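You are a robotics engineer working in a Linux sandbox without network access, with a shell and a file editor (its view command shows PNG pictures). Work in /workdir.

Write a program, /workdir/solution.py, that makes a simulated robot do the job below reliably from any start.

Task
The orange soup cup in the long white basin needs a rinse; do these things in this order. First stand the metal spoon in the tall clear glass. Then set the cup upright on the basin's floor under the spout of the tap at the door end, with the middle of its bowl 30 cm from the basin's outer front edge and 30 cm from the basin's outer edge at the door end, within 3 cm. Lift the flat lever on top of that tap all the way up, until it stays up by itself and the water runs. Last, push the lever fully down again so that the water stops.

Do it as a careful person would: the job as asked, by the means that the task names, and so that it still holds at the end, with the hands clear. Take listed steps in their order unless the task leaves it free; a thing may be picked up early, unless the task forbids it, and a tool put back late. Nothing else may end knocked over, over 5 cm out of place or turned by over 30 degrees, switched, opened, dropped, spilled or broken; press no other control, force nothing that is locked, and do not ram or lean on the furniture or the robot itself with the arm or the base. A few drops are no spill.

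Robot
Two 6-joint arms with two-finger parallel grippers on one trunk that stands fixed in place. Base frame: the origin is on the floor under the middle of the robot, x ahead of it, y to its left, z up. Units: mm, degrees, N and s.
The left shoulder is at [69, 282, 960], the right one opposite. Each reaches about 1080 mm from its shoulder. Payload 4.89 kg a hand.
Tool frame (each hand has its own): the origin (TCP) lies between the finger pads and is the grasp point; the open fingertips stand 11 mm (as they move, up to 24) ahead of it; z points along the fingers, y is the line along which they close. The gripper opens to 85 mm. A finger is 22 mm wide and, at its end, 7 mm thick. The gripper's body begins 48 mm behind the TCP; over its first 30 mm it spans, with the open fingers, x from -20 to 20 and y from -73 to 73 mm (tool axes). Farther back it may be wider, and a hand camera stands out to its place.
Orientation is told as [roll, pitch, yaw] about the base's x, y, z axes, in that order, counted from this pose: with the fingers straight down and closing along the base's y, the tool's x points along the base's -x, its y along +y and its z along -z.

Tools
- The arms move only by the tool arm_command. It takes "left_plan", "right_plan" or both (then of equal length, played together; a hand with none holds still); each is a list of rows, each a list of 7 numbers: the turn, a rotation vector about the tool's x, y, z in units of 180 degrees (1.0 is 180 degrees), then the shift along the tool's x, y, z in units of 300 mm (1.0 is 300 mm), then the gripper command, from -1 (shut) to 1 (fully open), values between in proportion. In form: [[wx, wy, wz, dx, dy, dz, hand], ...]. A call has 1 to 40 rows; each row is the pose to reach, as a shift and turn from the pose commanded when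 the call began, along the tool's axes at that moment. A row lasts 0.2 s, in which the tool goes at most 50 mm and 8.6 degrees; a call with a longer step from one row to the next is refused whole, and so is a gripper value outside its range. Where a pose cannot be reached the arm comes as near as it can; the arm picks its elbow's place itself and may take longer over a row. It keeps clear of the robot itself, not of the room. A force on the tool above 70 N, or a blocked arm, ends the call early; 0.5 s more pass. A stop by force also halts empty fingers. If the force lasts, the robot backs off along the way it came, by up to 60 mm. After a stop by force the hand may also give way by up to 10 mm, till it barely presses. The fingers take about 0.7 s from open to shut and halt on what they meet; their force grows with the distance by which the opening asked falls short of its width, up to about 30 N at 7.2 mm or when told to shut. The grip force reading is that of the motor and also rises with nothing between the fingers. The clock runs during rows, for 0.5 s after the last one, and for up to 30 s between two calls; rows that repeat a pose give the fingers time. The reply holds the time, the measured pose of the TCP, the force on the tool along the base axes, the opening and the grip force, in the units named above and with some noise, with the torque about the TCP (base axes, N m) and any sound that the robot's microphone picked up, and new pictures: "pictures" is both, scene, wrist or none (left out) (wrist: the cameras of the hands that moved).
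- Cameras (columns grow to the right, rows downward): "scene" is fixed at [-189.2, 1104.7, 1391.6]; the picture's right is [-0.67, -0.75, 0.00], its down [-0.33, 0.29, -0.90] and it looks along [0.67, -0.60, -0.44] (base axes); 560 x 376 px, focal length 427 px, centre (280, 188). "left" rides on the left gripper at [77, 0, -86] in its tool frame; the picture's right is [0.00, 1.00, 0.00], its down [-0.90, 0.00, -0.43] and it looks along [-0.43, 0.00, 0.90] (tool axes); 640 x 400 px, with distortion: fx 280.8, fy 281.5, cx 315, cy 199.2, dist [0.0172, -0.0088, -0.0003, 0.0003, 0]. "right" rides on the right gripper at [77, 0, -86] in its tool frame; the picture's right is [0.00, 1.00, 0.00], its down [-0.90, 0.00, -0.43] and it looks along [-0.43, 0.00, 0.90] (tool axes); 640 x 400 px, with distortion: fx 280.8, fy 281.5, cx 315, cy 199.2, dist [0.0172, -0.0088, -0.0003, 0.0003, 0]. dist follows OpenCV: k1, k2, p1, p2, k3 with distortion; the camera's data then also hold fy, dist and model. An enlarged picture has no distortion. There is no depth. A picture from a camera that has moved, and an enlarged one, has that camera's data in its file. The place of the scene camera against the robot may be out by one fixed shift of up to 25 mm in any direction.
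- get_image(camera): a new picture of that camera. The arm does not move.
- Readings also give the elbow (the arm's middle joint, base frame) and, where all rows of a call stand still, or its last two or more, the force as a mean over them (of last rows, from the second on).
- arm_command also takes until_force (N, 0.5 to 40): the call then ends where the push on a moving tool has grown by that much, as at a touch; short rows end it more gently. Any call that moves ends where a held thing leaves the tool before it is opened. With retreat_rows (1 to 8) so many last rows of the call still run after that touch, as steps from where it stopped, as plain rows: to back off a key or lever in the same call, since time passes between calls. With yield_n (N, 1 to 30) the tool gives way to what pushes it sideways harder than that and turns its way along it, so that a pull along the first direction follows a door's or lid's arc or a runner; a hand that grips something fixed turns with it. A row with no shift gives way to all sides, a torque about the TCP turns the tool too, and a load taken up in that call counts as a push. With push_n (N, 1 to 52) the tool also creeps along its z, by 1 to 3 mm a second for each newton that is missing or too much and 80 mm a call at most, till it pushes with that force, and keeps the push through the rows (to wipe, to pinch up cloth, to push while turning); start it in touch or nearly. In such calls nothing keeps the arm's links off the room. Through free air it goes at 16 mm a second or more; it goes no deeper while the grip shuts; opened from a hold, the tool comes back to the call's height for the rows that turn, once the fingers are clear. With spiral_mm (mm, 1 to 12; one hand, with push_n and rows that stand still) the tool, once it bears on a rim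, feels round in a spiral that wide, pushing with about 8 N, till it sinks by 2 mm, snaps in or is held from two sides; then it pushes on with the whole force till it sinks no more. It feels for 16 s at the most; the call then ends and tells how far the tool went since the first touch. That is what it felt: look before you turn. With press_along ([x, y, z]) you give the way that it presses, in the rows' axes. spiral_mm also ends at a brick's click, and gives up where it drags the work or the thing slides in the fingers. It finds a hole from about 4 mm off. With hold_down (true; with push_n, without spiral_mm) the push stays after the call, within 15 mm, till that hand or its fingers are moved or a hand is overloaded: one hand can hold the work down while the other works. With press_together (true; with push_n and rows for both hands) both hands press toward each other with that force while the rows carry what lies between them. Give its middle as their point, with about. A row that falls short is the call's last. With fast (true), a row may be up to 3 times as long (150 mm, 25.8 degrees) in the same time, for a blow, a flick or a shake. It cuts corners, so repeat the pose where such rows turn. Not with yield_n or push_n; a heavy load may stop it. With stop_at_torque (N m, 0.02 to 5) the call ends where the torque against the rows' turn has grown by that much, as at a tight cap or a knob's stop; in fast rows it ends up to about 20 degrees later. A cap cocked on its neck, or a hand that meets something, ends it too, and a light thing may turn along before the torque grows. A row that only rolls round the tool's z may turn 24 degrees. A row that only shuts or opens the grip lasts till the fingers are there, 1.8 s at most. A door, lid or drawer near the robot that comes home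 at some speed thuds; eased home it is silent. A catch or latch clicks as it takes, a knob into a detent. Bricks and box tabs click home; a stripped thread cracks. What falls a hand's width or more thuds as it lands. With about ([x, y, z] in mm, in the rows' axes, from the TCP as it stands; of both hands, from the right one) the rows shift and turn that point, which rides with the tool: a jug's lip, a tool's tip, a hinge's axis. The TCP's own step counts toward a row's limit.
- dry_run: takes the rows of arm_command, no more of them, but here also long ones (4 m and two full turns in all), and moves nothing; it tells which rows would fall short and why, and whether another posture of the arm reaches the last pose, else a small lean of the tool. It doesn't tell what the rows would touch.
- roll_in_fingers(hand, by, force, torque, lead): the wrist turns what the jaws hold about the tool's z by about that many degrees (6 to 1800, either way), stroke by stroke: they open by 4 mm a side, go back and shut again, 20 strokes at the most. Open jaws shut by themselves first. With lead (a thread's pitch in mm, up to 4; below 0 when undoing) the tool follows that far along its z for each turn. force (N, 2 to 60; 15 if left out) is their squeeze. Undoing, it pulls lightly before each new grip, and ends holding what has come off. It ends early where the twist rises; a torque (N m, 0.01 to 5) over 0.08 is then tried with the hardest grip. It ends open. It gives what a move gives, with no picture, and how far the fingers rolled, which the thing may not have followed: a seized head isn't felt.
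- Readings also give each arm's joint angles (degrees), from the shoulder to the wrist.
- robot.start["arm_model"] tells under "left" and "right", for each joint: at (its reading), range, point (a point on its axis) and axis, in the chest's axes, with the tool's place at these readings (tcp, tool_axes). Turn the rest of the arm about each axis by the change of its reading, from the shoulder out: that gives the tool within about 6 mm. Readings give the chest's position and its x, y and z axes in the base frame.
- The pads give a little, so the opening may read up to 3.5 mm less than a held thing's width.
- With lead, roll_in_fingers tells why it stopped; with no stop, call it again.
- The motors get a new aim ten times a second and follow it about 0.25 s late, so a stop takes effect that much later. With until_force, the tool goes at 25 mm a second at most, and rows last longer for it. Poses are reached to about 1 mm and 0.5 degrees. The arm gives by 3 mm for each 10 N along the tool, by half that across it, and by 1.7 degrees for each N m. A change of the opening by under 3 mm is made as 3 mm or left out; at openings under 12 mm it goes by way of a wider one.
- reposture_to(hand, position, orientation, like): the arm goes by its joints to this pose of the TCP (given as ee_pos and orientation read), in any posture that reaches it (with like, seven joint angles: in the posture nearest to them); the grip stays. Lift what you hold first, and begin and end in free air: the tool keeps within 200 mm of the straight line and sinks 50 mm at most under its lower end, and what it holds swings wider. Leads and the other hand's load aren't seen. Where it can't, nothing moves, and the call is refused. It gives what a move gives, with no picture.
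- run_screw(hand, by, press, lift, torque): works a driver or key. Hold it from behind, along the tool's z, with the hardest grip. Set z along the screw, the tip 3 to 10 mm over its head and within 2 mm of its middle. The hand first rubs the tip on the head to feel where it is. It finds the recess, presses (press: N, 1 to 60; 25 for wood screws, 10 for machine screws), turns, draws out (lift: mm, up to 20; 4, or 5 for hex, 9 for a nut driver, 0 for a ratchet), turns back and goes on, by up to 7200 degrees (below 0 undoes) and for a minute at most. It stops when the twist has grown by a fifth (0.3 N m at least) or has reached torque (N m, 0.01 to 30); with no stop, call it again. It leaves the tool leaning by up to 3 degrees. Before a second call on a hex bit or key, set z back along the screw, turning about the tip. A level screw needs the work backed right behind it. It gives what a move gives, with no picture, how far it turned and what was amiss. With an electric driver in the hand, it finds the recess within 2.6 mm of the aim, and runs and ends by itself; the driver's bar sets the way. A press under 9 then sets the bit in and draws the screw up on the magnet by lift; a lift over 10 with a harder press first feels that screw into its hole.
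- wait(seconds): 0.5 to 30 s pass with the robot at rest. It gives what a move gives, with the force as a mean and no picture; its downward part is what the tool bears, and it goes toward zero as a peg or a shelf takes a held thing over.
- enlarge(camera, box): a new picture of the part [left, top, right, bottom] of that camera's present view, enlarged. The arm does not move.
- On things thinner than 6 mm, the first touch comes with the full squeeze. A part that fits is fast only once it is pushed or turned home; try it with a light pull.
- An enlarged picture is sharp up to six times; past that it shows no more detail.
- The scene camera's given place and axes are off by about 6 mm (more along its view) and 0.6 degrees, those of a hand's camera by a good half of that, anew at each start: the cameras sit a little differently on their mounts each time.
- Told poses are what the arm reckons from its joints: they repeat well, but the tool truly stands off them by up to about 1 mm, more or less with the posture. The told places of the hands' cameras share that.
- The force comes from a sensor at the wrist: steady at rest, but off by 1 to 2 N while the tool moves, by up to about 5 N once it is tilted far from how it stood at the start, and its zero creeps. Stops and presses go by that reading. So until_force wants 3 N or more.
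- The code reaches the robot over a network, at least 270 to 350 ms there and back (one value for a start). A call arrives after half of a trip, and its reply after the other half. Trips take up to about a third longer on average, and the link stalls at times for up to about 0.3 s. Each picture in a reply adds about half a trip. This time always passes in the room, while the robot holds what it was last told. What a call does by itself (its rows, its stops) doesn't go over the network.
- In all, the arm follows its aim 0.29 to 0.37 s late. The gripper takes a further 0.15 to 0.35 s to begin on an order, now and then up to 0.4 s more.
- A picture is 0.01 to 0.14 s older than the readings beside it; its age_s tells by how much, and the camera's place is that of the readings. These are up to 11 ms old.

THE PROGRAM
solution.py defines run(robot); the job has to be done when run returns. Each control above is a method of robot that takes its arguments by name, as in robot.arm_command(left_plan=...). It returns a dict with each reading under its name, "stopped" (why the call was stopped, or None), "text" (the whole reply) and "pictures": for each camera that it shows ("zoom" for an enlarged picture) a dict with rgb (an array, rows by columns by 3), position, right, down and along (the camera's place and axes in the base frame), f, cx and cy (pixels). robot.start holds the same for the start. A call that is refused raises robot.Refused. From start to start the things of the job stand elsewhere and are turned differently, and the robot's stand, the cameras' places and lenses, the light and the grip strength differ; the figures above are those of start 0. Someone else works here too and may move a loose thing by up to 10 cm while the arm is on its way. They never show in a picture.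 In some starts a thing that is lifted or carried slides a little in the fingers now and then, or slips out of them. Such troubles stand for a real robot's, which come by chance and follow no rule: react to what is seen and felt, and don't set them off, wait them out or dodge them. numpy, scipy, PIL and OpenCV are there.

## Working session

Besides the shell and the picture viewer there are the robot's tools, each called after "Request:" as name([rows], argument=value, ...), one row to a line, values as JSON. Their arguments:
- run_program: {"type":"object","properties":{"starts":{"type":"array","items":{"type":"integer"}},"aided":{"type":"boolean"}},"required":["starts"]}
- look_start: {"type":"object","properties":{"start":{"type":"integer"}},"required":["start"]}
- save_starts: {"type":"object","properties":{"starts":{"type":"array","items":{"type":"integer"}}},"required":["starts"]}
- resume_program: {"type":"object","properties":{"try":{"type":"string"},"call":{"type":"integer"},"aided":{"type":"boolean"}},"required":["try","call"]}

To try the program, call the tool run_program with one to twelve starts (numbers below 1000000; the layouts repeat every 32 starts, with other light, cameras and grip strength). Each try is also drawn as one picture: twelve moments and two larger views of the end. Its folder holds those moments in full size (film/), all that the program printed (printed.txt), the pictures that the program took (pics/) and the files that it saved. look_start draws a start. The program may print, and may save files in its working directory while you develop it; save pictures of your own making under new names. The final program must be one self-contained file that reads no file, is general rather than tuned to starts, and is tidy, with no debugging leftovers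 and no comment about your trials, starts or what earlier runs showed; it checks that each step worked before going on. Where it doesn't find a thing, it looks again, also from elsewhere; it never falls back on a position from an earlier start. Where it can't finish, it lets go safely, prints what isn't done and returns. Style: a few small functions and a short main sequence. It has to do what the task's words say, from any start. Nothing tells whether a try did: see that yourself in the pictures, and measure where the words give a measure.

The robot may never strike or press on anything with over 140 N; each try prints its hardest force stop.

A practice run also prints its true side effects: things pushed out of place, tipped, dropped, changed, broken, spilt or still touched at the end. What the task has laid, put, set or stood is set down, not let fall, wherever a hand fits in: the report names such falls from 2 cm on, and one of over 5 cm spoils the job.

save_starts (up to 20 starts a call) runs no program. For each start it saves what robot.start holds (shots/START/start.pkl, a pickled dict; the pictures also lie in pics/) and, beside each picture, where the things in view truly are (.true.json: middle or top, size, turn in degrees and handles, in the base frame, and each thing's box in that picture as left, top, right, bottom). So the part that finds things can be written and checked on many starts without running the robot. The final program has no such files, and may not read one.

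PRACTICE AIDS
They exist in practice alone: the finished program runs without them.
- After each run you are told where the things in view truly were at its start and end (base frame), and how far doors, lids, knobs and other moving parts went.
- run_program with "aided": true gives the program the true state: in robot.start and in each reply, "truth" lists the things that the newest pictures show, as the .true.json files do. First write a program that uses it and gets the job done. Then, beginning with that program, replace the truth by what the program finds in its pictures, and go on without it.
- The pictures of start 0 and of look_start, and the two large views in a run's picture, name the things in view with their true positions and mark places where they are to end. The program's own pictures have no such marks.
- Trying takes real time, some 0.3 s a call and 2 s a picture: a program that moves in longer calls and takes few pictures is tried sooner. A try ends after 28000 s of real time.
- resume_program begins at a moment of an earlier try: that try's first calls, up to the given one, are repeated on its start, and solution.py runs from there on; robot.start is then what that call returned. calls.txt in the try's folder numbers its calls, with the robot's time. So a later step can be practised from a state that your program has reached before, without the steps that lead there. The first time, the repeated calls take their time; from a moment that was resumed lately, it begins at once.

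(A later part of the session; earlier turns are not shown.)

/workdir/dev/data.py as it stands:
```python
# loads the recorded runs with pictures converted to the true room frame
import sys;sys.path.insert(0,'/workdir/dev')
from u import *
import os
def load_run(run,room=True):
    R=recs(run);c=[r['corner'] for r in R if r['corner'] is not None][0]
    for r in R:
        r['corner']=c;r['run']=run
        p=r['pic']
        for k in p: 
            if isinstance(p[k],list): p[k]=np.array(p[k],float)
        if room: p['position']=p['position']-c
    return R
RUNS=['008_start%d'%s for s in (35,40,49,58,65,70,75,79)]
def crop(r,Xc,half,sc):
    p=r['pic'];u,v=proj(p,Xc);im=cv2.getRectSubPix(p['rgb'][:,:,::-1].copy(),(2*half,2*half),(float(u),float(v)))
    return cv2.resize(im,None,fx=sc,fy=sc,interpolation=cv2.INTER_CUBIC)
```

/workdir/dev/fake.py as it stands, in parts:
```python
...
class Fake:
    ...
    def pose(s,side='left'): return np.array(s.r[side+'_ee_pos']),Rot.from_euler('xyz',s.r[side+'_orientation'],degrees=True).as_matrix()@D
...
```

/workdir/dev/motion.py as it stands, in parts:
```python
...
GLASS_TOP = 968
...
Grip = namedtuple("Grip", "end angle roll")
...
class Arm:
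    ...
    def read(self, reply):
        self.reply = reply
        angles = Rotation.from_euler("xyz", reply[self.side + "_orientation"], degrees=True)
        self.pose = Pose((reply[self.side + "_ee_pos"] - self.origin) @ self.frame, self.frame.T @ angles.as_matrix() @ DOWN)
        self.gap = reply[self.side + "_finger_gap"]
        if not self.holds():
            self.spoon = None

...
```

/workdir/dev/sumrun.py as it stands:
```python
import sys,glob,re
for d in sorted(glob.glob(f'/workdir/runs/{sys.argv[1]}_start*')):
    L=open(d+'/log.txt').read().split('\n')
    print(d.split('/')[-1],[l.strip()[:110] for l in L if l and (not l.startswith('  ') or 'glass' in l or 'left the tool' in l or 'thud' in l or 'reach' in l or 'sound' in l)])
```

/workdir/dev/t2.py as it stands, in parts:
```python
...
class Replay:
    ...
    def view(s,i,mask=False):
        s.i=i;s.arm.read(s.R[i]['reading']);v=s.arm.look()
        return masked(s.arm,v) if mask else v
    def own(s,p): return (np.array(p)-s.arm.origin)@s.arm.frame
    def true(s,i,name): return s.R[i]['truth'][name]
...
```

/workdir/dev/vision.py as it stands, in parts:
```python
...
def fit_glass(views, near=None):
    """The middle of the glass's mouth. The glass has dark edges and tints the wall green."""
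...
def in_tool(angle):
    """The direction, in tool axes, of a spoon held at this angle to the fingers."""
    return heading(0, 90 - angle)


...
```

```bash
cd /workdir && cat dev/motion.py
```

```text
"""Stand the spoon in the glass, set the cup under the tap, then open and shut the tap.

The left arm does the work with its hand camera. Places are in the basin's frame (mm): the origin lies on
the floor under the outer front corner at the door end, x points to the wall and y along the basin.
"""
from collections import namedtuple
from itertools import permutations

import cv2
import numpy as np
from scipy.spatial.transform import Rotation

X, Y, Z = np.eye(3)
DOWN = np.diag([-1.0, 1.0, -1.0])
FAR = 3000

# The room and the things in it.
RIM_Z, FLOOR_Z = 778, 698
GOAL = np.array([300.0, 300.0, 0.0])
CUP_RADIUS, CUP_TOP = 58.5, 772
GLASS_TOP = 968
GLASS_SHAPE = [825, 850, 880, 910, 940, 962], [31, 33, 36, 37.8, 37.8, 37]
SPOON_LENGTH = 157
SPOON_SHAPE = [0, 126, 130, 136, 143, 150, 156], [3.7, 1.7, 6, 10, 11.3, 10, 6]
PIVOT_Z, LEVER_TRAVEL = 967, 28
TAP = np.array([
    [[292, 286, 880], [380, 324, 922]],       # spout
    [[380, 286, 895], [460, 324, 932]],
    [[437, 282, RIM_Z], [483, 328, 990]],     # body
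    [[372, 257, 970], [440, 315, 988]],       # lever
])
FIXTURES = np.vstack([TAP, [
    [[515, -FAR, 0], [FAR, FAR, FAR]],        # wall
    [[370, -FAR, 1208], [FAR, FAR, FAR]],     # shelf
    [[315, -FAR, 0], [FAR, -85, FAR]],        # door
    [[252, -300, 1030], [FAR, -115, 1095]],   # door handle
    [[-FAR, 0, 0], [65, FAR, RIM_Z]],         # basin, front wall
    [[0, 0, 0], [FAR, 55, RIM_Z]],            # basin, end wall
    [[400, 0, 0], [FAR, FAR, RIM_Z]],         # basin, ledge
    [[420, 475, 0], [FAR, FAR, 1040]],        # bottles
]])

# The left arm: its first axis in the base frame, and balls round hand and fingers in tool axes.
SHOULDER = np.array([60.0, 420.0, 960.0])
HAND = np.array([[0, 0, z, 41] for z in (-130, -165, -200, -235, -265)]
                + [[0, y * side, z, r] for side in (-1, 1) for y, z, r in [(54, -66, 19), (18, -82, 28)]]
                + [[84, 0, -103, 21], [55, 0, -118, 12], [-44, 0, -96, 21], [-44, 0, -118, 21]], float)
FINGER = [(4, 8, 10), (7, -10, 12), (22, -30, 14)]

Pose = namedtuple("Pose", "point axes")
Grip = namedtuple("Grip", "end angle roll")
Lever = namedtuple("Lever", "x y yaw lift")


class Trouble(Exception):
    """A step did not work."""


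# Geometry

def unit(v):
    return v / np.maximum(np.linalg.norm(v, axis=-1, keepdims=True), 1e-9)


def heading(yaw, rise=0):
    a, b = np.broadcast_arrays(np.radians(yaw), np.radians(rise))
    return np.stack([np.cos(a) * np.cos(b), np.sin(a) * np.cos(b), np.sin(b)], -1)


def bearing(v):
    return np.degrees(np.arctan2(v[..., 1], v[..., 0]))


def rise(v):
    return np.degrees(np.arcsin(unit(v)[..., 2]))


def turn(axis, degrees):
    return Rotation.from_rotvec(np.radians(degrees) * axis).as_matrix()


def grid(*axes):
    return np.stack(np.meshgrid(*axes, indexing="ij"), -1).reshape(-1, len(axes))


def pose_at(point, yaw, lean=0.0):
    """A pose with the fingers swung from straight down toward the heading yaw."""
    return Pose(np.asarray(point, float), turn(Z, yaw) @ turn(Y, -lean) @ DOWN)


def shifted(pose, shift):
    return Pose(pose.point + shift, pose.axes)


def backed(pose, distance):
    return shifted(pose, -distance * pose.axes[:, 2])


def swing_and_spin(axes):
    """Split tool axes into a tilt and a spin, the spin within the wrist's range."""
    swing = unit(np.cross(-Z, axes[:, 2])) * (90 + rise(axes[:, 2]))
    return np.append(swing, (bearing(-turn(swing, -1) @ axes[:, 0]) + 228) % 360 - 228)


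def path(poses, step):
    """The poses, with others between them at most step apart."""
    rows = [poses[0]]
    for start, goal in zip(poses, poses[1:]):
        a, b = swing_and_spin(start.axes), swing_and_spin(goal.axes)
        turned = np.linalg.norm(b[:3] - a[:3]) + abs(b[3] - a[3])
        count = int(max(np.linalg.norm(goal.point - start.point) / step, turned / min(8, step / 3))) + 1
        for share in np.arange(1, count + 1) / count:
            c = a + share * (b - a)
            rows.append(Pose(start.point + share * (goal.point - start.point), turn(c[:3], 1) @ turn(Z, c[3]) @ DOWN))
    return rows


def ways_out(pose):
    """Lists of poses that lead from a pose toward the free air over the basin."""
    back, up = backed(pose, 100), shifted(pose, 40 * Z)
    free = Pose(np.clip(back.point, [150, 130, 1010], [230, 330, 1060]), pose.axes)
    return [[], [back], [up], [back, free], [up, free]]


# The arm

class Arm:
    """One arm, with what it holds and the upright things (posts) that it has to keep clear of."""

    def __init__(self, robot, side):
        self.robot, self.side = robot, side
        self.origin, self.frame = np.zeros(3), np.eye(3)
        self.opening, self.spoon, self.posts = 85, None, {}
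        self.read(robot.start)
        place, axes = self.camera(robot.start["pictures"][side])
        self.mount = Pose((place - self.pose.point) @ self.pose.axes, self.pose.axes.T @ axes)
        self.mount_error = np.zeros(3)

    def read(self, reply):
        self.reply = reply
        angles = Rotation.from_euler("xyz", reply[self.side + "_orientation"], degrees=True)
        self.pose = Pose((reply[self.side + "_ee_pos"] - self.origin) @ self.frame, self.frame.T @ angles.as_matrix() @ DOWN)
        self.gap = reply[self.side + "_finger_gap"]
        if not self.holds():
            self.spoon = None

    def move_frame(self, x, y, yaw):
        self.origin, self.frame = self.origin + self.frame @ [x, y, 0], self.frame @ turn(Z, yaw)
        self.read(self.reply)

    def holds(self):
        return self.opening == 0 and self.gap > 3

    def send(self, poses, **options):
        point, axes = self.pose
        rows = [[*Rotation.from_matrix(axes.T @ pose.axes).as_rotvec() / np.pi,
                 *(pose.point - point) @ axes / 300, self.opening / 42.5 - 1] for pose in poses]
        self.read(self.robot.arm_command(**{self.side + "_plan": np.array(rows).tolist()}, **options))
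        return self.reply["stopped"]

    def move(self, *poses, step=45, **options):
        """Go straight through the poses. With until_force, True tells that a touch ended the move."""
        rows = path([self.pose, *poses], step)[1:]
        for part in np.array_split(np.arange(len(rows)), len(rows) // (40 if options else 22) + 1):
            stopped = self.send([rows[i] for i in part], **options)
            if stopped and "as much as was asked" in stopped:
                return True
            goal = rows[part[-1]]
            if stopped or np.linalg.norm(self.pose.point - goal.point) > 9 or abs(self.pose.axes - goal.axes).max() > 0.08:
                raise Trouble(stopped or "the arm fell short of its pose")
        return False

    def go(self, goal, step=45):
        """Go to a pose by the shortest way that keeps clear of the room."""
        room = self.clearance([goal])
        needed = min(15, self.clearance([self.pose]) - 2, room - 2)
        ways = [[self.pose, *out, *back[::-1], goal] for out in ways_out(self.pose) for back in ways_out(goal)]
        for way in sorted(ways, key=lambda way: len(path(way, step))):
            if room > 0 and self.clearance(way) >= needed:
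                return self.move(*way[1:], step=step)
        raise Trouble("there is no free way for the hand")

    def grip(self, opening):
        self.opening = opening
        self.send([self.pose])

    def camera(self, picture):
        axes = np.transpose([picture[name] for name in ("right", "down", "along")])
        return (picture["position"] - self.origin) @ self.frame, self.frame.T @ axes

    def look(self, pose=None):
        if pose:
            self.go(pose)
        picture = self.robot.get_image(camera=self.side)["pictures"][self.side]
        place, axes = self.camera(picture)
        tool_axes = axes @ self.mount.axes.T
        return View(picture, place + tool_axes @ self.mount_error, axes, Pose(place - tool_axes @ self.mount.point, tool_axes))

    def clearance(self, poses, ignore=()):
        """Least distance on a way from hand, wrist and spoon to fixtures and posts, or to the wrist's own limits."""
        points, axes = map(np.array, zip(*path(poses, 25)))
        wrist = points - 242 * axes[:, :, 2]
        reach = (wrist - (SHOULDER - self.origin) @ self.frame)[:, :2]
        aside = heading(bearing(reach) + np.degrees(np.arcsin(134 / np.maximum(np.hypot(*reach.T), 134))) + 90)
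        bend_left = np.interp(self.opening, [12, 40, 85], [0.955, 0.91, 0.81]) - abs((aside * axes[:, :, 2]).sum(1)).max()
        spin_left = 158 - max(abs(swing_and_spin(pose.axes)[3] + 48) for pose in poses)
        hand = [HAND] + [[0, side * (max(self.opening, 7) / 2 + y), z, r] for side in (-1, 1) for y, z, r in FINGER]
        if self.spoon and "spoon" not in ignore:
            hand += [[*self.spoon.end + along * in_tool(self.spoon.angle), 8] for along in range(30, SPOON_LENGTH, 20)]
        hand = np.vstack(hand)
        knuckle = wrist + 100 * unit(np.cross(aside, axes[:, :, 2]))
        balls = np.concatenate([points[:, None] + hand[:, :3] @ axes.transpose(0, 2, 1),
                                knuckle[:, None] + np.array([[0], [50], [100], [147]]) * aside[:, None]], 1)
        outside = np.maximum(FIXTURES[:, 0] - balls[:, :, None], balls[:, :, None] - FIXTURES[:, 1])
        gaps = np.linalg.norm(np.maximum(outside, 0), axis=3).min(2)
        for top, radius in [post for name, post in self.posts.items() if name not in ignore]:
            beside = np.linalg.norm((balls - top)[..., :2], axis=2) - radius
            gaps = np.minimum(gaps, np.hypot(np.maximum(beside, 0), np.maximum(balls[..., 2] - top[2], 0)))
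        return min((gaps - np.append(hand[:, 3], [44] * 4)).min(), 1000 * bend_left, 3 * spin_left)

    def choose(self, plans, enough, ignore=()):
        """Of (way, ...) plans, the first that has enough room, or else the one with the most."""
        best, most = None, 1
        for plan in plans:
            room = self.clearance(plan[0], ignore)
            if room >= enough:
                return plan
            if room > most:
                best, most = plan, room
        if best is None:
            raise Trouble("there is no room for the hand")
        return best
```

```bash
cd /workdir && cat dev/steps.py
```

```text
# Looking

FLOOR_VIEWS = [pose_at([200, 280, 1000], 0, 3), pose_at([200, 100, 1000], 0, 3), pose_at([290, 200, 1000], -90)]
CUP_VIEWS = [pose_at([270, 220, 1000], 0)]
GLASS_VIEWS = [pose_at([290, 50, 1025], 18, 48), pose_at([290, 195, 1025], -10, 48)]
TAP_VIEWS = [pose_at([300, 260, 1040], 22, 20), pose_at([330, 270, 1050], -180, -22)]
ELSEWHERE = np.array([[0, 0, 0], [-25, 45, 15], [-35, -20, 30]])


def masked(arm, view):
    """The view with the fingers, the spoon in them and the tap blanked out."""
    inner, tip = arm.gap / 2 - 1, np.interp(arm.gap, [0, 50, 85], [25, 23, 13])
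    finger = np.vstack([grid([-13, 13], [inner, inner + 15], [-20, tip]), grid([-13, 22], [inner + 16, 65], [-50])])
    shapes = [finger, finger * [1, -1, 1]]
    if arm.spoon:
        shapes += [arm.spoon.end + grid(along, [-half, half]) @ [in_tool(arm.spoon.angle), Y]
                   for along, half in (([0, 130], 5), ([122, 180], 14))]
    for shape in shapes:
        view.hide(view.hand.point + shape @ view.hand.axes.T)
    for box in TAP:
        view.hide(grid(*box.T))
    return view


def search(arm, name, poses, fit, least, mask=True):
    """Look for a thing from these poses, and again from elsewhere if it is not clear."""
    for shift in ELSEWHERE:
        views = []
        for pose in poses:
            arm.go(shifted(pose, shift))
            if arm.opening < 85 and not arm.spoon:
                arm.grip(85)
            views.append(masked(arm, arm.look()) if mask else arm.look())
        found, quality = fit(views)
        if quality > least:
            return found, views
    raise Trouble(f"the {name} was not found")


def find_cup(arm):
    cup, views = search(arm, "cup", CUP_VIEWS, fit_cup, 0.25)
    arm.posts.update(cup=(cup, CUP_RADIUS + 1), handle=(cup_handle(views, cup) - 4 * Z, 16))
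    return cup


def find_glass(arm):
    glass, views = search(arm, "glass", GLASS_VIEWS, fit_glass, 0.16)
    arm.posts["glass"] = glass, 38
    return glass, views


def check_glass(arm, view, glass):
    """Make sure that the glass still stands where it was found."""
    views = [masked(arm, view)]
    (_, here), (best, anywhere) = fit_glass(views, glass), fit_glass(views)
    if here < 0.05 or (anywhere > here + 0.15 and np.linalg.norm(best - glass) > 12):
        raise Trouble("the glass is not where it was")


def find_lever(arm):
    lever, _ = search(arm, "lever", TAP_VIEWS, fit_lever, 0.5, mask=False)
    arm.posts["lever"] = on_lever(lever, 85, 18), 20
    return lever


def water_runs(arm):
    return fit_stream(arm.look(TAP_VIEWS[0]))[1] > 0.18


def find_basin(arm):
    """Clear the right arm away, find the basin's corner and take it as the frame, and true the camera."""
    for hand, goal in (Arm(arm.robot, "right"), pose_at([400, -330, 1290], 0)), (arm, pose_at([380, 0, 1120], -90)):
        hand.move(Pose(np.minimum(hand.pose.point, [400, FAR, FAR]), hand.pose.axes), goal)
    for shift in ELSEWHERE:
        arm.move(shifted(goal, shift))
        corner, quality = fit_basin(arm.look(), np.arange(80, 340, 6), np.arange(-320, -20, 6), np.arange(-12, 13, 2))
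        if quality > 0.25:
            break
    else:
        raise Trouble("the basin was not found")
    arm.move_frame(*corner)
    arm.mount_error, view = search(arm, "fingertips", [pose_at([130, 200, 950], 0, -10)], lambda views: fit_mount(*views), 0.35, mask=False)
    corner, quality = fit_basin(arm.look(), np.arange(-15, 16, 3), np.arange(-15, 16, 3), np.arange(-2, 3))
    if quality > 0.25:
        arm.move_frame(*corner)
    return True


# The spoon

def holding(grip, end, direction):
    """The hand's pose that holds a spoon of this end and direction in this grip."""
    axes = turn(direction, grip.roll) @ pose_at(end, bearing(-direction), grip.angle - rise(direction) - 90).axes
    return Pose(end - axes @ grip.end, axes)


def spoon_plans(end, direction, cup):
    """Ways to take the spoon, best first, each with its grip and what it leads to: the glass, the cup or nothing."""
    def plan(angle, roll, pad, then):
        grip = Grip(pad - 12 * in_tool(angle), angle, roll)
        pose = holding(grip, end, direction)
        return [backed(pose, 40), pose], grip, then

    pad, rolls = np.array([2.5, 0, 15.5]), (0, 12, -12, 24, -24, 40, -40)
    if end[2] > FLOOR_Z + 20:
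        for way, grip, then in (plan(45, roll, pad, "glass") for roll in rolls):
            yield way + [shifted(way[1], 90 * Z)], grip, then
    if np.linalg.norm((end + SPOON_LENGTH * direction - cup)[:2]) < CUP_RADIUS and end[2] > CUP_TOP:
        for swing in sorted([80, -80, 50, -50], key=lambda swing: heading(bearing(end - cup) + swing) @ heading(30)):
            for way, grip, then in (plan(angle, roll, pad, None) for angle in (45, 70, 95, 115) for roll in rolls):
                swung = [Pose(cup + spin @ (way[1].point - cup) + 10 * Z, spin @ way[1].axes)
                         for spin in (turn(Z, share * swing) for share in np.linspace(0, 1, 6))]
                yield way + swung + [shifted(swung[-1], -8 * Z)], grip, then
    else:
        upright = 90 + rise(direction)
        for roll in rolls:
            for angle, flip in (upright, 0), (-upright, 180):
                way, grip, then = plan(angle, roll + flip, 17 * Z - 8 * in_tool(angle), "cup")
                yield way + [shifted(way[1], 110 * Z)], grip, then


def close_views(arm, way, end, direction):
    """Views of the spoon's handle from both sides of the way to it, and from its start."""
    axes = way[0].axes
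    for side in (1, -1):
        places = [end + 60 * direction - axes @ [30, side * aside, back] for aside in (45, 30, 10) for back in (140, 170)]
        yield masked(arm, arm.look(arm.choose([([Pose(place, axes)],) for place in places], 15)[0][0]))
    yield masked(arm, arm.look(way[0]))


def take_spoon(arm):
    """Take the spoon by the end of its handle. One that can't be taken so is first put where it can."""
    cup = find_cup(arm)
    first, _ = search(arm, "spoon", FLOOR_VIEWS, fit_spoon, 0.2)
    arm.grip(30 if first[0][2] > FLOOR_Z + 20 else 16)
    way, _, _ = arm.choose(spoon_plans(*first, cup), 6)
    spoon, quality = fit_spoon(list(close_views(arm, way, *first)))
    if quality < 0.3 or np.linalg.norm(spoon[0] - first[0]) > 30:
        raise Trouble("the spoon is not where it was")
    way, grip, then = arm.choose(spoon_plans(*spoon, cup), 6)
    arm.go(way[0])
    try:
        arm.move(way[1], step=5, until_force=4)
        if np.linalg.norm(arm.pose.point - way[1].point) > 8:
            raise Trouble("the fingers met something on the way to the spoon")
        arm.grip(0)
        if not arm.holds():
            raise Trouble("the fingers missed the spoon")
        arm.move(*way[2:], step=18)
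        if then and arm.holds():
            arm.spoon = grip
    finally:
        if not arm.spoon:
            arm.grip(20)
            arm.move(backed(arm.pose, 30), step=18)
    if arm.spoon and then == "cup":
        lean_spoon_in_cup(arm)


def lean_spoon_in_cup(arm):
    cup, _ = arm.posts["cup"]
    poses = [holding(arm.spoon._replace(roll=180 * (arm.spoon.angle < 0)), cup + 87 * heading(side) + 35 * Z, -heading(side, 37))
             for side in (250, 220, 280, 190, 160, 310, 130, 100)]
    way, = arm.choose([([shifted(pose, 100 * Z), pose],) for pose in poses], 8, ignore=["spoon"])
    arm.go(way[0], step=30)
    arm.move(shifted(way[1], 25 * Z), step=18)
    arm.move(way[1], step=5, until_force=3)
    arm.grip(20)
    arm.move(backed(arm.pose, 30), step=18)


def entry(glass, grip, yaw, bias):
    """Poses that take the spoon into the glass: slanted at first, for the shelf above, and upright at the end."""
    way = []
    deepest = min(SPOON_LENGTH + grip.end @ in_tool(grip.angle) - 1, 170)
    for depth in np.linspace(-25, deepest, 10):
        slant = np.interp(depth, [0, 40, 90, deepest], [32, 30, 17, 0])
        toward = np.interp(depth, [0, 120], [min(yaw, 15), yaw])
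        ahead = max(depth, 0) * np.tan(np.radians(slant)) / 2 + np.interp(depth, [90, deepest], [-bias, 5])
        tip, axes = pose_at(glass + ahead * heading(toward) - depth * Z, toward, slant + grip.angle)
        way.append(Pose(tip - axes @ (grip.end + SPOON_LENGTH * in_tool(grip.angle)), axes))
    return way


def lower_spoon(arm, glass):
    """Lower the spoon into the glass and let it go just over the bottom."""
    arm.go(pose_at([glass[0] - 190, np.clip(glass[1] - 15, 110, 200), GLASS_TOP + 92], 5, 65), step=30)
    view = arm.look()
    if not arm.spoon:
        raise Trouble("the spoon slipped out")
    grip, quality = fit_held_spoon(view, arm.spoon)
    if quality < 0.4:
        lean_spoon_in_cup(arm)
        raise Trouble("the spoon does not sit well in the fingers")
    arm.spoon = grip
    check_glass(arm, view, glass)
    plans = [(entry(glass, grip, yaw, bias),) for yaw in (0, 10, -10, 20, 30, 40, 50, 60) for bias in (0, 8)]
    way, = arm.choose(plans, 16, ignore=["spoon", "glass"])
    way.insert(0, shifted(way[0], -70 * heading(bearing(way[0].axes[:, 2]))))
    arm.go(way[0], step=30)
    try:
        for part in way[1:2], way[2:]:
            arm.move(*part, step=14)
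            check_glass(arm, arm.look(), glass)
    except Trouble:
        nearest = np.argmin([np.linalg.norm(pose.point - arm.pose.point) for pose in way])
        arm.move(*way[nearest::-1], step=14)
        raise
    arm.grip(12)
    arm.move(shifted(arm.pose, 35 * Z - 8 * heading(bearing(arm.pose.axes[:, 2]))), step=12)


def stand_spoon(arm):
    glass, views = find_glass(arm)
    if not arm.spoon:
        if fit_standing_spoon(views, glass)[1] > 0.27:
            return True
        take_spoon(arm)
    if arm.spoon:
        lower_spoon(arm, glass)


# The cup

def cup_plans(cup):
    """Ways to take the cup by its wall and carry it low to the goal, best first."""
    shift = (GOAL - cup) * [1, 1, 0]
    for side in (180, 195, 165, 210, 150, 225, 135, 240, 120, 270, 90):
        for lean in (25, 15, 35):
            for yaw in (side - 90, side + 90):
                pose = backed(pose_at(cup + (CUP_RADIUS - 2.5) * heading(side), yaw, lean), -2)
                yield [backed(pose, 70), pose, shifted(pose, 12 * Z), shifted(pose, shift + 12 * Z), backed(shifted(pose, shift), 70)],


def place_cup(arm):
    cup = find_cup(arm)
    if np.linalg.norm((cup - GOAL)[:2]) < 14:
        return True
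    arm.grip(40)
    way, = arm.choose(cup_plans(cup), 12, ignore=["cup"])
    again, quality = fit_cup([masked(arm, arm.look(way[0]))])
    if quality < 0.12 or np.linalg.norm(again - cup) > 10:
        raise Trouble("the cup is not where it was")
    try:
        arm.move(backed(way[1], 35), step=20)
        if arm.move(way[1], step=5, until_force=6):
            raise Trouble("the fingers met something on the way to the cup")
        arm.grip(0)
        if not arm.holds():
            raise Trouble("the fingers missed the cup")
        arm.move(way[2], step=4)
        arm.move(way[3], step=5, until_force=10)
    finally:
        if arm.holds():
            arm.move(shifted(arm.pose, -20 * Z), step=3, until_force=5)
        arm.grip(30)
        arm.move(backed(arm.pose, 70), step=20)
        arm.posts["cup"] = cup + (arm.pose.point - way[0].point) * [1, 1, 0], CUP_RADIUS + 1
        del arm.posts["handle"]


# The tap

def work_lever(arm, lever, up):
    """Push the lever's end to its stop with the shut fingertips, from below or above. Gives the lift reached."""
    lean, face, sign = (78, 8, 1) if up else (50, 16, -1)
    axes = pose_at(Z, lever.yaw, lean).axes
    fingertip = axes @ [-11 * sign, 0, 23.5]

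    def at(lift, reach=82, off=0):
        return Pose(on_lever(lever._replace(lift=lift), reach, face - sign * off) - fingertip, axes)

    def lift_reached():
        offset = arm.pose.point + fingertip - on_lever(lever, 0, 0)
        return rise(offset) - np.degrees(np.arcsin(face / np.linalg.norm(offset)))

    arm.grip(0)
    arm.go(at(lever.lift, 130, 10))
    lift, stop = lever.lift, LEVER_TRAVEL * up
    try:
        arm.move(at(lift, 82, 10), step=15)
        for force in (15, 40):
            arm.move(*map(at, np.linspace(lift, stop + 14 * sign, 9)), step=3, until_force=force)
            lift = lift_reached()
            if (stop - lift) * sign < 1.5:
                break
    finally:
        arm.posts["lever"] = on_lever(lever._replace(lift=lift), 85, 18), 20
        arm.move(at(lift_reached(), 90, 12), at(lift_reached(), 130, 12), step=20)
    return lift


def clear_of_glass(arm, lever):
    """Where the corner of the lever's foot would come down on the glass's rim, first ease the lever aside."""
    glass, radius = arm.posts["glass"]
    if np.linalg.norm(on_lever(lever._replace(lift=0), 35, 0, -23) - glass) > radius + 6:
        return lever
    axes = pose_at(Z, lever.yaw, 50).axes
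    way = [backed(Pose(on_lever(lever, reach, 11, aside), axes), 14) for reach, aside in [(125, -40), (85, -40), (85, -23)]]
    arm.grip(0)
    arm.go(way[0])
    arm.move(*way[1:], step=5, until_force=10)
    arm.move(*way[1::-1], step=15)
    return find_lever(arm)


def open_tap(arm):
    return work_lever(arm, find_lever(arm), up=True) > LEVER_TRAVEL - 3 and water_runs(arm)


def shut_tap(arm):
    return work_lever(arm, clear_of_glass(arm, find_lever(arm)), up=False) < 2.2 and not water_runs(arm)


# The job

def persist(step, arm, tries):
    """Repeat a step until it sees its work done."""
    for _ in range(tries):
        try:
            if step(arm):
                return True
        except (Trouble, arm.robot.Refused) as trouble:
            print(f"{step.__name__}: {trouble}")
    return False


def let_go(arm):
    if arm.spoon:
        lean_spoon_in_cup(arm)
    return True


def run(robot):
    arm = Arm(robot, "left")
    steps = [(find_basin, 1, "find the basin"), (stand_spoon, 9, "stand the spoon in the glass"),
             (place_cup, 6, "set the cup under the spout"), (open_tap, 4, "lift the lever"), (shut_tap, 3, "push the lever down")]
    for done, (step, tries, _) in enumerate(steps):
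        if not persist(step, arm, tries):
            persist(shut_tap if step is open_tap else let_go, arm, 2)
            print("Not done:", ", ".join(name for _, _, name in steps[done:]))
            return
    print("Done: the spoon stands in the glass, the cup is rinsed and the tap is shut.")
```

```bash
cd /workdir && python dev/sumrun.py 016 | cut -c1-200 | awk '{print}' | uniq -c | head -80
```

```text
      1 016_start105 ['stand_spoon: the glass is not where it was', 'stand_spoon: the glass is not where it was', 'stand_spoon: the glass is not where it was', 'stand_spoon: the glass is not where it was', 's
      1 016_start110 ['. arm 96.2 [519.7, -56.5, 890.3] [0.0, 9.9, -104.0] F [-1.2, 0.0, 0.5] gap 0.0 elb 233.9 -68.1 stopped in row ', 'stand_spoon: stopped in row 6 (left hand): the held thing left the tool
      1 016_start117 ['stand_spoon: the glass is not where it was', 'stand_spoon: the glass is not where it was', 'stand_spoon: the glass is not where it was', 'stand_spoon: the glass is not where it was', 's
      1 016_start123 ['stand_spoon: the glass is not where it was', 'stand_spoon: the glass is not where it was', 'stand_spoon: the glass is not where it was', 'stand_spoon: the glass is not where it was', 's
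      1 016_start126 ['stand_spoon: the glass is not where it was', 'stand_spoon: the glass is not where it was', 'stand_spoon: the glass is not where it was', 'stand_spoon: the glass is not where it was', 's
      1 016_start40 ['stand_spoon: the glass is not where it was', 'stand_spoon: the glass is not where it was', 'stand_spoon: the glass is not where it was', 'stand_spoon: the glass is not where it was', 'st
      1 016_start65 ['stand_spoon: the glass is not where it was', 'stand_spoon: the glass is not where it was', 'stand_spoon: the glass is not where it was', 'stand_spoon: the glass is not where it was', 'st
      1 016_start72 ['stand_spoon: the glass is not where it was', 'stand_spoon: the glass is not where it was', 'stand_spoon: the glass is not where it was', 'stand_spoon: the glass is not where it was', 'st
      1 016_start81 ['stand_spoon: the glass is not where it was', 'stand_spoon: the glass is not where it was', 'stand_spoon: the glass is not where it was', 'stand_spoon: the glass is not where it was', 'st
      1 016_start85 ['stand_spoon: the glass is not where it was', 'stand_spoon: the glass is not where it was', 'stand_spoon: the glass is not where it was', 'stand_spoon: the glass is not where it was', 'st
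      1 016_start91 ['stand_spoon: the glass is not where it was', 'stand_spoon: the glass is not where it was', 'stand_spoon: the glass is not where it was', 'stand_spoon: the glass is not where it was', 'st
      1 016_start99 ['stand_spoon: the glass is not where it was', 'stand_spoon: the glass is not where it was', 'stand_spoon: the glass is not where it was', 'stand_spoon: the glass is not where it was', 'st
```

```bash
cd /workdir && cat dev/vision.py
```

```text
# Finding things in pictures. Each fit gives its result and how well that matches, from about 0 to 1.

BRIGHT, GREEN, ORANGE = np.array([[1 / 3, 1 / 3, 1 / 3], [-0.6, 1, -0.4], [1, 0, -1]])


class View:
    """A picture in logarithmic colour, with the place and axes of its camera and the pose of the hand."""

    def __init__(self, picture, place, axes, hand):
        self.rgb, self.place, self.axes, self.hand = picture["rgb"], place, axes, hand
        self.focus = np.array([picture["f"], picture.get("fy", picture["f"])])
        self.centre = np.array([picture["cx"], picture["cy"]]) - 0.5
        self.dist = picture.get("dist", [0, 0])
        self.colour = np.log(cv2.GaussianBlur(self.rgb.astype(np.float32), (0, 0), 0.7) + 12)

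    def bend(self, flat):
        square = np.minimum(flat[..., :1] ** 2 + flat[..., 1:] ** 2, 3)
        return 1 + square * (self.dist[0] + square * self.dist[1])

    def pixels(self, points):
        local = (points - self.place) @ self.axes
        flat = local[..., :2] / np.maximum(local[..., 2:], 5)
        return flat * self.bend(flat) * self.focus + self.centre

    def hide(self, points):
        """Blank what lies behind the hull of these points."""
        cv2.fillConvexPoly(self.colour, cv2.convexHull(self.pixels(points).astype(np.int32)), [np.nan] * 3)

    def sample(self, points):
        """The colours at these points; NaN where they are out of sight."""
        pixels = self.pixels(points).astype(np.float32).reshape(-1, points.shape[-2], 2)
        return cv2.remap(self.colour, pixels, None, cv2.INTER_LINEAR, borderValue=[np.nan] * 3).reshape(points.shape)

    def step(self, points, across):
        """The change of colour from one side of these points to the other."""
        return self.sample(points + across) - self.sample(points - across)

    def edge(self, points, across):
        """How clear an edge of any colours is at each point, from 0 to 1."""
        return np.nan_to_num(np.tanh(np.linalg.norm(self.step(points, across), axis=-1) / 0.6))

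    def bar(self, points, direction, half_width, blur):
        """How clearly a bar stands out from both its sides at each point, from 0 to 1."""
        across = unit(np.cross(direction, points - self.place))
        return np.minimum(*[self.edge(points + side * half_width * across, blur * across) for side in (-1, 1)])

    def lines(self):
        """For each straight edge in sight, the rays to its two ends."""
        found = [cv2.createLineSegmentDetector().detect(self.rgb[..., k].copy())[0] for k in (0, 2)]
        ends = np.vstack([np.zeros((0, 1, 4))] + [ends for ends in found if ends is not None]).reshape(-1, 2, 2)
        columns, rows = ends.mean(1).astype(int).T
        wanted = (np.linalg.norm(ends[:, 0] - ends[:, 1], axis=1) > 11) & np.isfinite(self.colour[rows, columns, 0])
        flat = (ends[wanted] - self.centre) / self.focus
        return unit(np.insert(flat / self.bend(flat), 2, 1, -1) @ self.axes.T)


def agreement(values, scale):
    """Mean of the values, each saturating at about the scale; what is out of sight adds nothing."""
    return np.nan_to_num(np.tanh(values / scale)).mean(-1)


def best_fit(score, guesses, steps, blur, tries=3):
    """Climb from the best guesses, in ever smaller steps and with ever sharper edges."""
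    values = np.concatenate([score(part, blur) for part in np.array_split(guesses, len(guesses) // 2000 + 1)])
    around, fits = grid(*[[0, -1, 1]] * len(steps)) * steps, []
    for guess in guesses[np.argsort(-values)[:tries]]:
        for shrink in np.geomspace(1, 0.07, 12):
            values = score(guess + shrink * around, blur * max(shrink, 0.35))
            guess = guess + shrink * around[values.argmax()]
        fits.append((guess, values.max()))
    return max(fits, key=lambda fit: fit[1])


def fit_basin(view, xs, ys, yaws):
    """The basin's corner as (x, y, yaw), from its two white outer edges."""
    along = np.linspace(15, 330, 30)[:, None]

    def score(guesses, blur):
        corner, total = guesses[:, None] * [1, 1, 0] + RIM_Z * Z, 0
        a, b = heading(guesses[:, 2:]), heading(guesses[:, 2:] + 90)
        for edge, inward in (a, b), (b, a):
            inside, outside = (np.exp(view.sample(corner + along * edge + side * inward) @ BRIGHT) for side in (2 + blur, 2 - blur))
            total += agreement(inside - outside, 200) / 2
        return total

    return best_fit(score, grid(xs, ys, yaws), [4, 4, 1], 6, 5)


def fit_mount(view):
    """How far the camera sits off its told place, in tool axes, from the open fingertips against white."""
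    edges = [((11, 43.5, 10.5), (11, 49, 10.5), Z), ((9, 43, 10.5), (-7, 43, 10.5), -Y),
             ((-11, 43, 5), (-11, 43, -12), -Y), ((11, 50, 9), (11, 50, 4), Y)]
    points = np.vstack([np.linspace(a, b, 8) * [1, side, 1] for a, b, _ in edges for side in (-1, 1)])
    outward = np.vstack([[way * [1, side, 1]] * 8 for _, _, way in edges for side in (-1, 1)])
    point, axes = view.hand

    def score(shifts, blur):
        return agreement(view.step(point + (points - shifts[:, None]) @ axes.T, blur * outward @ axes.T) @ BRIGHT, 1)

    return best_fit(score, grid(*[np.arange(-12, 13, 1.5)] * 3), [1, 1, 1], 1.6)


def fit_cup(views):
    """The middle of the upright cup's rim, which is orange against the basin and bright against its bowl."""
    ring = heading(np.arange(0, 360, 8))

    def score(guesses, blur):
        middle = guesses[:, None]
        return np.mean([agreement(view.step(middle + CUP_RADIUS * ring, -blur * ring) @ ORANGE, 0.8)
                        + agreement(view.step(middle + (CUP_RADIUS - 5) * ring, blur * ring) @ BRIGHT, 0.8) for view in views], 0) / 2

    return best_fit(score, grid(np.arange(110, 370, 4), np.arange(100, 520, 4), [CUP_TOP]), [2, 2, 0], 4.5)


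def cup_handle(views, cup):
    """The top of the cup's handle: the most orange place round the cup."""
    ring = heading(np.arange(0, 360, 4))
    points = cup - 8 * Z + ring[:, None] * np.arange(72, 94, 3)[:, None]
    return cup + 80 * ring[sum(agreement(view.sample(points) @ ORANGE, 1) for view in views).argmax()]


def fit_glass(views, near=None):
    """The middle of the glass's mouth. The glass has dark edges and tints the wall green."""
    heights = np.linspace(830, 962, 45)
    radii = np.interp(heights, *GLASS_SHAPE)[:, None]

    def score(guesses, blur):
        foot, total = guesses[:, None] * [1, 1, 0], 0
        for view in views:
            sight = (view.place - foot) * [1, 1, 0]
            toward = np.minimum(radii / np.linalg.norm(sight, axis=2, keepdims=True), 1)
            for side in (-1, 1):
                outward = toward * unit(sight) + side * np.sqrt(1 - toward ** 2) * np.cross(Z, unit(sight))
                edge = foot + heights[:, None] * Z + radii * outward
                total += agreement(view.step(edge[:, 20:], blur * outward[:, 20:]) @ BRIGHT, 0.2)
                total += agreement(view.step(edge - 2 * outward, -(3 + blur) * outward) @ GREEN, 0.05)
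        return total / len(views) / 4

    ledge = grid(np.arange(425, 495, 3), np.arange(15, 275, 3), [GLASS_TOP])
    return best_fit(score, ledge if near is None else near[None], [2, 2, 0], 3.5)


def spoon_score(views, end, direction, blur):
    """How well spoons with these handle ends and directions match: a grey bar that ends there."""
    along = np.r_[-11:0:3, 2:60:4, 63:126:7, 131:156:5]
    points = end[:, None] + along[:, None] * direction[:, None]
    half_width, total = np.interp(along, *SPOON_SHAPE)[:, None], 0
    for view in views:
        grey = np.interp(np.nan_to_num(view.sample(points) @ ORANGE), [0.35, 0.7], [1, 0])
        bar = view.bar(points, direction[:, None], half_width, blur) * np.where(along < 60, grey, 1)
        total += (bar * np.sign(along)).mean(1) + 0.08 * view.edge(end[:, None], blur * direction[:, None])[:, 0]
    return total / len(views)


def lines_in_space(views):
    """The ends of the straight edges that two of the pictures agree on."""
    lines = []
    for (a, a_rays), (b, b_rays) in permutations([(view.place, view.lines()) for view in views], 2):
        normals = np.cross(b_rays[:, 0], b_rays[:, 1])
        depths = normals @ (b - a) / (a_rays @ normals.T + 1e-12)
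        ends = (a + depths[..., None] * a_rays[:, :, None]).transpose(0, 2, 1, 3)
        sides = np.cross(normals[:, None], b_rays) @ (ends.mean(2) - b)[..., None]
        lines.append(ends[sides[..., 0, 0] * sides[..., 1, 0] < 0])
    return np.vstack(lines)


def fit_spoon(views):
    """The handle end and the direction of the spoon, wherever it rests in the basin."""
    def parts(guesses):
        direction = heading(guesses[..., 3], guesses[..., 4])
        return guesses[..., :3] - 30 * direction, direction

    def score(guesses, blur):
        return spoon_score(views, *parts(guesses), blur) * np.interp(abs(guesses[:, 4]), [48, 65], [1, 0.3])

    lines = lines_in_space(views)
    end, other = np.vstack([lines, lines[:, ::-1]]).transpose(1, 0, 2)
    direction = unit(other - end)
    both = np.hstack([end, end + SPOON_LENGTH * direction])
    inside = ((both > [40, 30, FLOOR_Z - 15] * 2) & (both < [430, 600, 835, 430, 600, 790])).all(1)
    if not inside.any():
        return None, 0
    guesses = np.column_stack([end + 30 * direction, bearing(direction), rise(direction)])[inside]
    fit, quality = best_fit(score, guesses, [2.5, 2.5, 2.5, 2, 2], 3, 10)
    return parts(fit), quality


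def fit_standing_spoon(views, glass):
    """The best match of a spoon that stands in the glass."""
    def score(guesses, blur):
        end, tip = glass + np.insert(guesses[:, :2], 2, -18, 1), glass + np.insert(guesses[:, 2:], 2, -174, 1)
        inside = (np.hypot(*guesses.T[:2]) < 37) & (np.hypot(*guesses.T[2:]) < 20)
        return inside * spoon_score(views, end, unit(tip - end), blur)

    return best_fit(score, grid(*[np.arange(-36, 37, 4)] * 2, *[np.arange(-16, 17, 8)] * 2), [2, 2, 4, 4], 3)


def in_tool(angle):
    """The direction, in tool axes, of a spoon held at this angle to the fingers."""
    return heading(0, 90 - angle)


def fit_held_spoon(view, grip):
    """The grip on a spoon that may have slid and turned in the fingers, from its bowl and its end."""
    point, axes = view.hand
    across, along = heading(np.linspace(-20, 200, 16))[:, :2, None].transpose(1, 0, 2)

    def end_of(slide, angle):
        return grip.end + 15 * in_tool(grip.angle) + (slide[..., None] - 15) * in_tool(grip.angle + angle)

    def score(guesses, blur):
        slide, angle, aside = guesses.T[..., None]
        end, back = point + end_of(slide, angle) @ axes.T, -in_tool(grip.angle + angle) @ axes.T
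        bowl = end + (15.5 * along - 142) * back + (11.7 * across + aside[..., None]) * axes[:, 1]
        return (view.edge(bowl, blur * (along * back + across * axes[:, 1])).mean(1)
                + 0.3 * view.edge(end, blur * back)[:, 0] - 0.006 * abs(guesses[:, :2]).sum(1))

    guesses = grid(np.arange(-6, 24), np.arange(-15, 16, 0.5), np.arange(-4, 5))
    (slide, angle, _), quality = best_fit(score, guesses, [0.7, 0.4, 0.7], 1.8)
    return Grip(end_of(slide, angle), grip.angle + angle, grip.roll), quality


def on_lever(lever, reach, height, aside=0):
    """A point so far along the lever from its pivot, above the pivot and to the side."""
    x, y, yaw, lift = lever
    pivot = np.stack(np.broadcast_arrays(x, y, PIVOT_Z), -1)
    return pivot + reach * heading(yaw + 180, lift) + height * heading(yaw + 180, lift + 90) + aside * heading(yaw + 90)


def fit_lever(views):
    """The pivot, swivel and lift of the flat lever on the tap, from the edges of its free end."""
    edges = [([97, h, -15], [97, h, 15]) for h in (8, 14)] + [([50, 14, w], [94, 14, w]) for w in (-17, 17)]
    marks = np.vstack([np.linspace(a, b, 8) for a, b in edges]).T[..., None]

    def levers(guesses):
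        x, y, yaw, lift = guesses.T
        pivot = TAP[2].mean(0) + 12 * heading(yaw)
        return np.array([pivot[..., 0] + x, pivot[..., 1] + y, yaw, np.clip(lift, 0, LEVER_TRAVEL)])

    def score(guesses, blur):
        points = on_lever(levers(guesses)[..., None], *marks)
        direction = np.repeat(points[:, 1::8] - points[:, ::8], 8, 1)
        edges = [view.edge(points, blur * unit(np.cross(direction, points - view.place))) for view in views]
        return np.mean(edges, (0, 2)) - 0.006 * np.hypot(*guesses.T[:2])

    guesses = grid([-4, 0, 4], [-4, 0, 4], np.arange(-45, 46, 1.5), np.linspace(0, LEVER_TRAVEL, 20))
    fit, quality = best_fit(score, guesses, [1.5, 1.5, 1, 1], 3, 5)
    return Lever(*levers(fit)), quality


def fit_stream(view):
    """Water under the spout: a pale upright bar against the cup's bowl."""
    heights = np.arange(780, 860, 4)[:, None] * Z

    def score(guesses, blur):
        points = (guesses * [1, 1, 0])[:, None] + heights
        across = (guesses[:, 2, None, None] + blur) * unit(np.cross(Z, points - view.place))
        middle = view.sample(points)
        return agreement(np.minimum(*[(view.sample(points + side * across) - middle) @ ORANGE for side in (-1, 1)]), 0.3)

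    return best_fit(score, grid(GOAL[0] + np.arange(-10, 17, 2), GOAL[1] + np.arange(-14, 15), [2, 4]), [1, 1, 0], 1.5)
```

```bash
cd /workdir && cat dev/t2.py dev/rec.py dev/sheet.py dev/sumrun.py; ls dev
```

```text
# offline harness for the present code: rebuilds the program's own frame and views from a recorded run
import sys,os;sys.path.insert(0,'/workdir/dev')
from data import *
for n in('motion','vision','steps'): exec(open(f'/workdir/dev/{n}.py').read())
np.set_printoptions(precision=2,suppress=True,linewidth=200)
class Replay:
    def __init__(s,run,own=True):
        s.R=R=load_run(run,room=False);s.run=run;s.corner=R[0]['corner']
        n=int(run.split('start')[1]);s.start=pickle.load(open(f'/workdir/shots/{n%32}/start.pkl','rb'))
        s.arm=a=Arm(s,'left');a.move_frame(*fit_basin(s.view(0),np.arange(80,340,6),np.arange(-320,-20,6),np.arange(-12,13,2))[0])
        a.mount_error,s.mq=fit_mount(s.view(1));a.move_frame(*fit_basin(s.view(2),np.arange(-15,16,3),np.arange(-15,16,3),np.arange(-2,3))[0])
    def get_image(s,camera): return {'pictures':{camera:s.R[s.i]['pic']}}
    def view(s,i,mask=False):
        s.i=i;s.arm.read(s.R[i]['reading']);v=s.arm.look()
        return masked(s.arm,v) if mask else v
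    def own(s,p): return (np.array(p)-s.arm.origin)@s.arm.frame
    def true(s,i,name): return s.R[i]['truth'][name]
    def lever(s,i):
        t=s.true(i,'right basin tap lever');return Lever(*s.own(t['pivot'])[:2],bearing(np.array(t['axis'])@s.arm.frame)-90,t['now'])
def draw(v,pts,col=(0,255,0),im=None,sc=1):
    im=cv2.resize(v.rgb[:,:,::-1].copy(),None,fx=sc,fy=sc,interpolation=cv2.INTER_CUBIC) if im is None else im
    for p in v.pixels(np.array(pts).reshape(-1,3)): cv2.circle(im,tuple(((p+.5)*sc).astype(int)),1,col,-1)
    return im

# ---- development recorder
import pickle, contextlib, traceback
class Rec:
    def __init__(s, robot):
        s._r=robot; s.start=robot.start; s.Refused=robot.Refused; s.pics=[]; s.T={}; s.last=robot.start; s.label=''; s.up(robot.start)
    def up(s,r):
        s.seen={t['name']:t for t in r.get('truth',[])}
        for n,t in s.seen.items():
            if n in ('tall glass','soup cup') and n in s.T and np.linalg.norm(np.subtract(t['centre'],s.T[n]['centre']))>2.5: print('   ## moved',n,s.T[n]['centre'],'->',t['centre'],t['yaw'],t['tilt'])
        s.T.update(s.seen)
    def __getattr__(s,name):
        def call(**kw):
            r=getattr(s._r,name)(**kw); s.up(r)
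            if 'left_ee_pos' in r:
                s.last=r
                print('  .',name[:3],r['t'],r['left_ee_pos'],r['left_orientation'],'F',r['left_wrist_force'],'gap',r['left_finger_gap'],'elb',r['left_elbow'][0],r['right_elbow'][0],(r['stopped'] or '')[:90],[l for l in r['text'].split('\n') if not l.startswith(('left_','right','t:','chest','stopped','pictures','left joints'))] or '')
            for c,p in r.get('pictures',{}).items():
                q=dict(p); q['png']=cv2.imencode('.png',q.pop('rgb'))[1].tobytes()
                s.pics.append(dict(cam=c,pic=q,label=s.label,truth=dict(s.T),seen=list(s.seen),reading={k:v for k,v in s.last.items() if k.startswith(('left_','right_','t')) and k not in('text','truth')}))
                print('  # pic',len(s.pics)-1,s.label)
            return r
        return call
_run=run
def run(robot):
    rec=Rec(robot)
    with open('log.txt','w') as f, contextlib.redirect_stdout(f):
        try: _run(rec)
        except Exception: traceback.print_exc(file=f); raise
        finally: pickle.dump(rec.pics,open('rec.pkl','wb'))
import sys;sys.path.insert(0,'/workdir/dev')
from u import *
R=recs(sys.argv[1]);sc=float(sys.argv[2]);c=int(sys.argv[3])
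idx=[int(a) for a in sys.argv[4:]] or range(len(R))
cv2.imwrite('/tmp/m.png',tile([lab(R[i]['pic']['rgb'][:,:,::-1],f"{i} {R[i]['label']}",sc) for i in idx],c))
print([(i,r['label']) for i,r in enumerate(R)] if len(sys.argv)<5 else '')
import sys,glob,re
for d in sorted(glob.glob(f'/workdir/runs/{sys.argv[1]}_start*')):
    L=open(d+'/log.txt').read().split('\n')
    print(d.split('/')[-1],[l.strip()[:110] for l in L if l and (not l.startswith('  ') or 'glass' in l or 'left the tool' in l or 'thud' in l or 'reach' in l or 'sound' in l)])
data.py
e1.py
e2.py
e3.py
e4.py
fake.py
kin.py
lib0.py
motion.py
motion_old.py
rec.py
sheet.py
steps.py
sumrun.py
t1.py
t2.py
u.py
vision.py
vision_old.py
```

```bash
cd /workdir && python dev/sheet.py 016_start40 1 2 12 13 16 17 && cat > /tmp/a.py <<'E'
exec(open('/workdir/dev/t2.py').read())
for run in ['016_start40','016_start72','016_start99']:
    r=Replay(run)
    g=r.own(r.true(3,'tall glass')['centre']);g[2]=GLASS_TOP
    print(run,g)
    for i in (12,13,16,17):
        r.arm.opening=0
        r.view(i)
        r.arm.spoon=Grip(np.array([2.5,0,15.5])-12*in_tool(45),45,0)
        v=r.view(i,True)
        print(i,r.arm.pose.point,fit_glass([v],g),fit_glass([v]))
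E
python /tmp/a.py
```

```text
016_start40 [453.95 242.   968.  ]
12 [ 262.43  200.6  1060.5 ] (array([457.9 , 241.47, 968.  ]), np.float64(0.1635988055970909)) (array([477.42, 242.2 , 968.  ]), np.float64(0.16089889161394935))
13 [ 363.65  218.42 1123.7 ] (array([453.95, 242.  , 968.  ]), np.float64(0.0)) (array([494.89, 263.98, 968.  ]), np.float64(0.007347926565283887))
16 [ 262.62  201.4  1060.  ] (array([454.41, 240.76, 968.  ]), np.float64(0.15628493097933963)) (array([435.71, 214.65, 968.  ]), np.float64(0.11582942634563823))
17 [ 362.25  217.92 1125.5 ] (array([453.95, 242.  , 968.  ]), np.float64(0.0)) (array([425.,  15., 968.]), np.float64(0.0))
016_start72 [454.48 238.31 968.  ]
12 [ 265.94  200.89 1060.4 ] (array([462.96, 238.02, 968.  ]), np.float64(0.1900691902208868)) (array([486.78, 238.91, 968.  ]), np.float64(0.27038247802800985))
13 [ 368.76  215.49 1122.4 ] (array([454.48, 238.31, 968.  ]), np.float64(0.0)) (array([493.03, 265.44, 968.  ]), np.float64(0.0031536874065157226))
16 [ 265.54  200.49 1060.  ] (array([462.4 , 238.23, 968.  ]), np.float64(0.1544516235560075)) (array([486.18, 238.99, 968.  ]), np.float64(0.23895654991866064))
17 [ 368.56  215.39 1122.  ] (array([454.48, 238.31, 968.  ]), np.float64(0.0)) (array([425.,  15., 968.]), np.float64(0.0))
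016_start99 [482.5   40.41 968.  ]
12 [ 293.26  110.09 1059.9 ] (array([483.75,  41.47, 968.  ]), np.float64(0.5557598025350041)) (array([485.36,  41.21, 968.  ]), np.float64(0.5558358937659014))
13 [ 392.7    40.97 1120.9 ] (array([482.5 ,  40.41, 968.  ]), np.float64(0.0)) (array([425.,  15., 968.]), np.float64(0.0))
16 [ 292.76  110.18 1059.6 ] (array([484.61,  41.23, 968.  ]), np.float64(0.5763066303575324)) (array([484.59,  41.23, 968.  ]), np.float64(0.5763364288203805))
17 [ 393.     40.37 1121.2 ] (array([482.5 ,  40.41, 968.  ]), np.float64(0.0)) (array([425.,  15., 968.]), np.float64(0.0))
```

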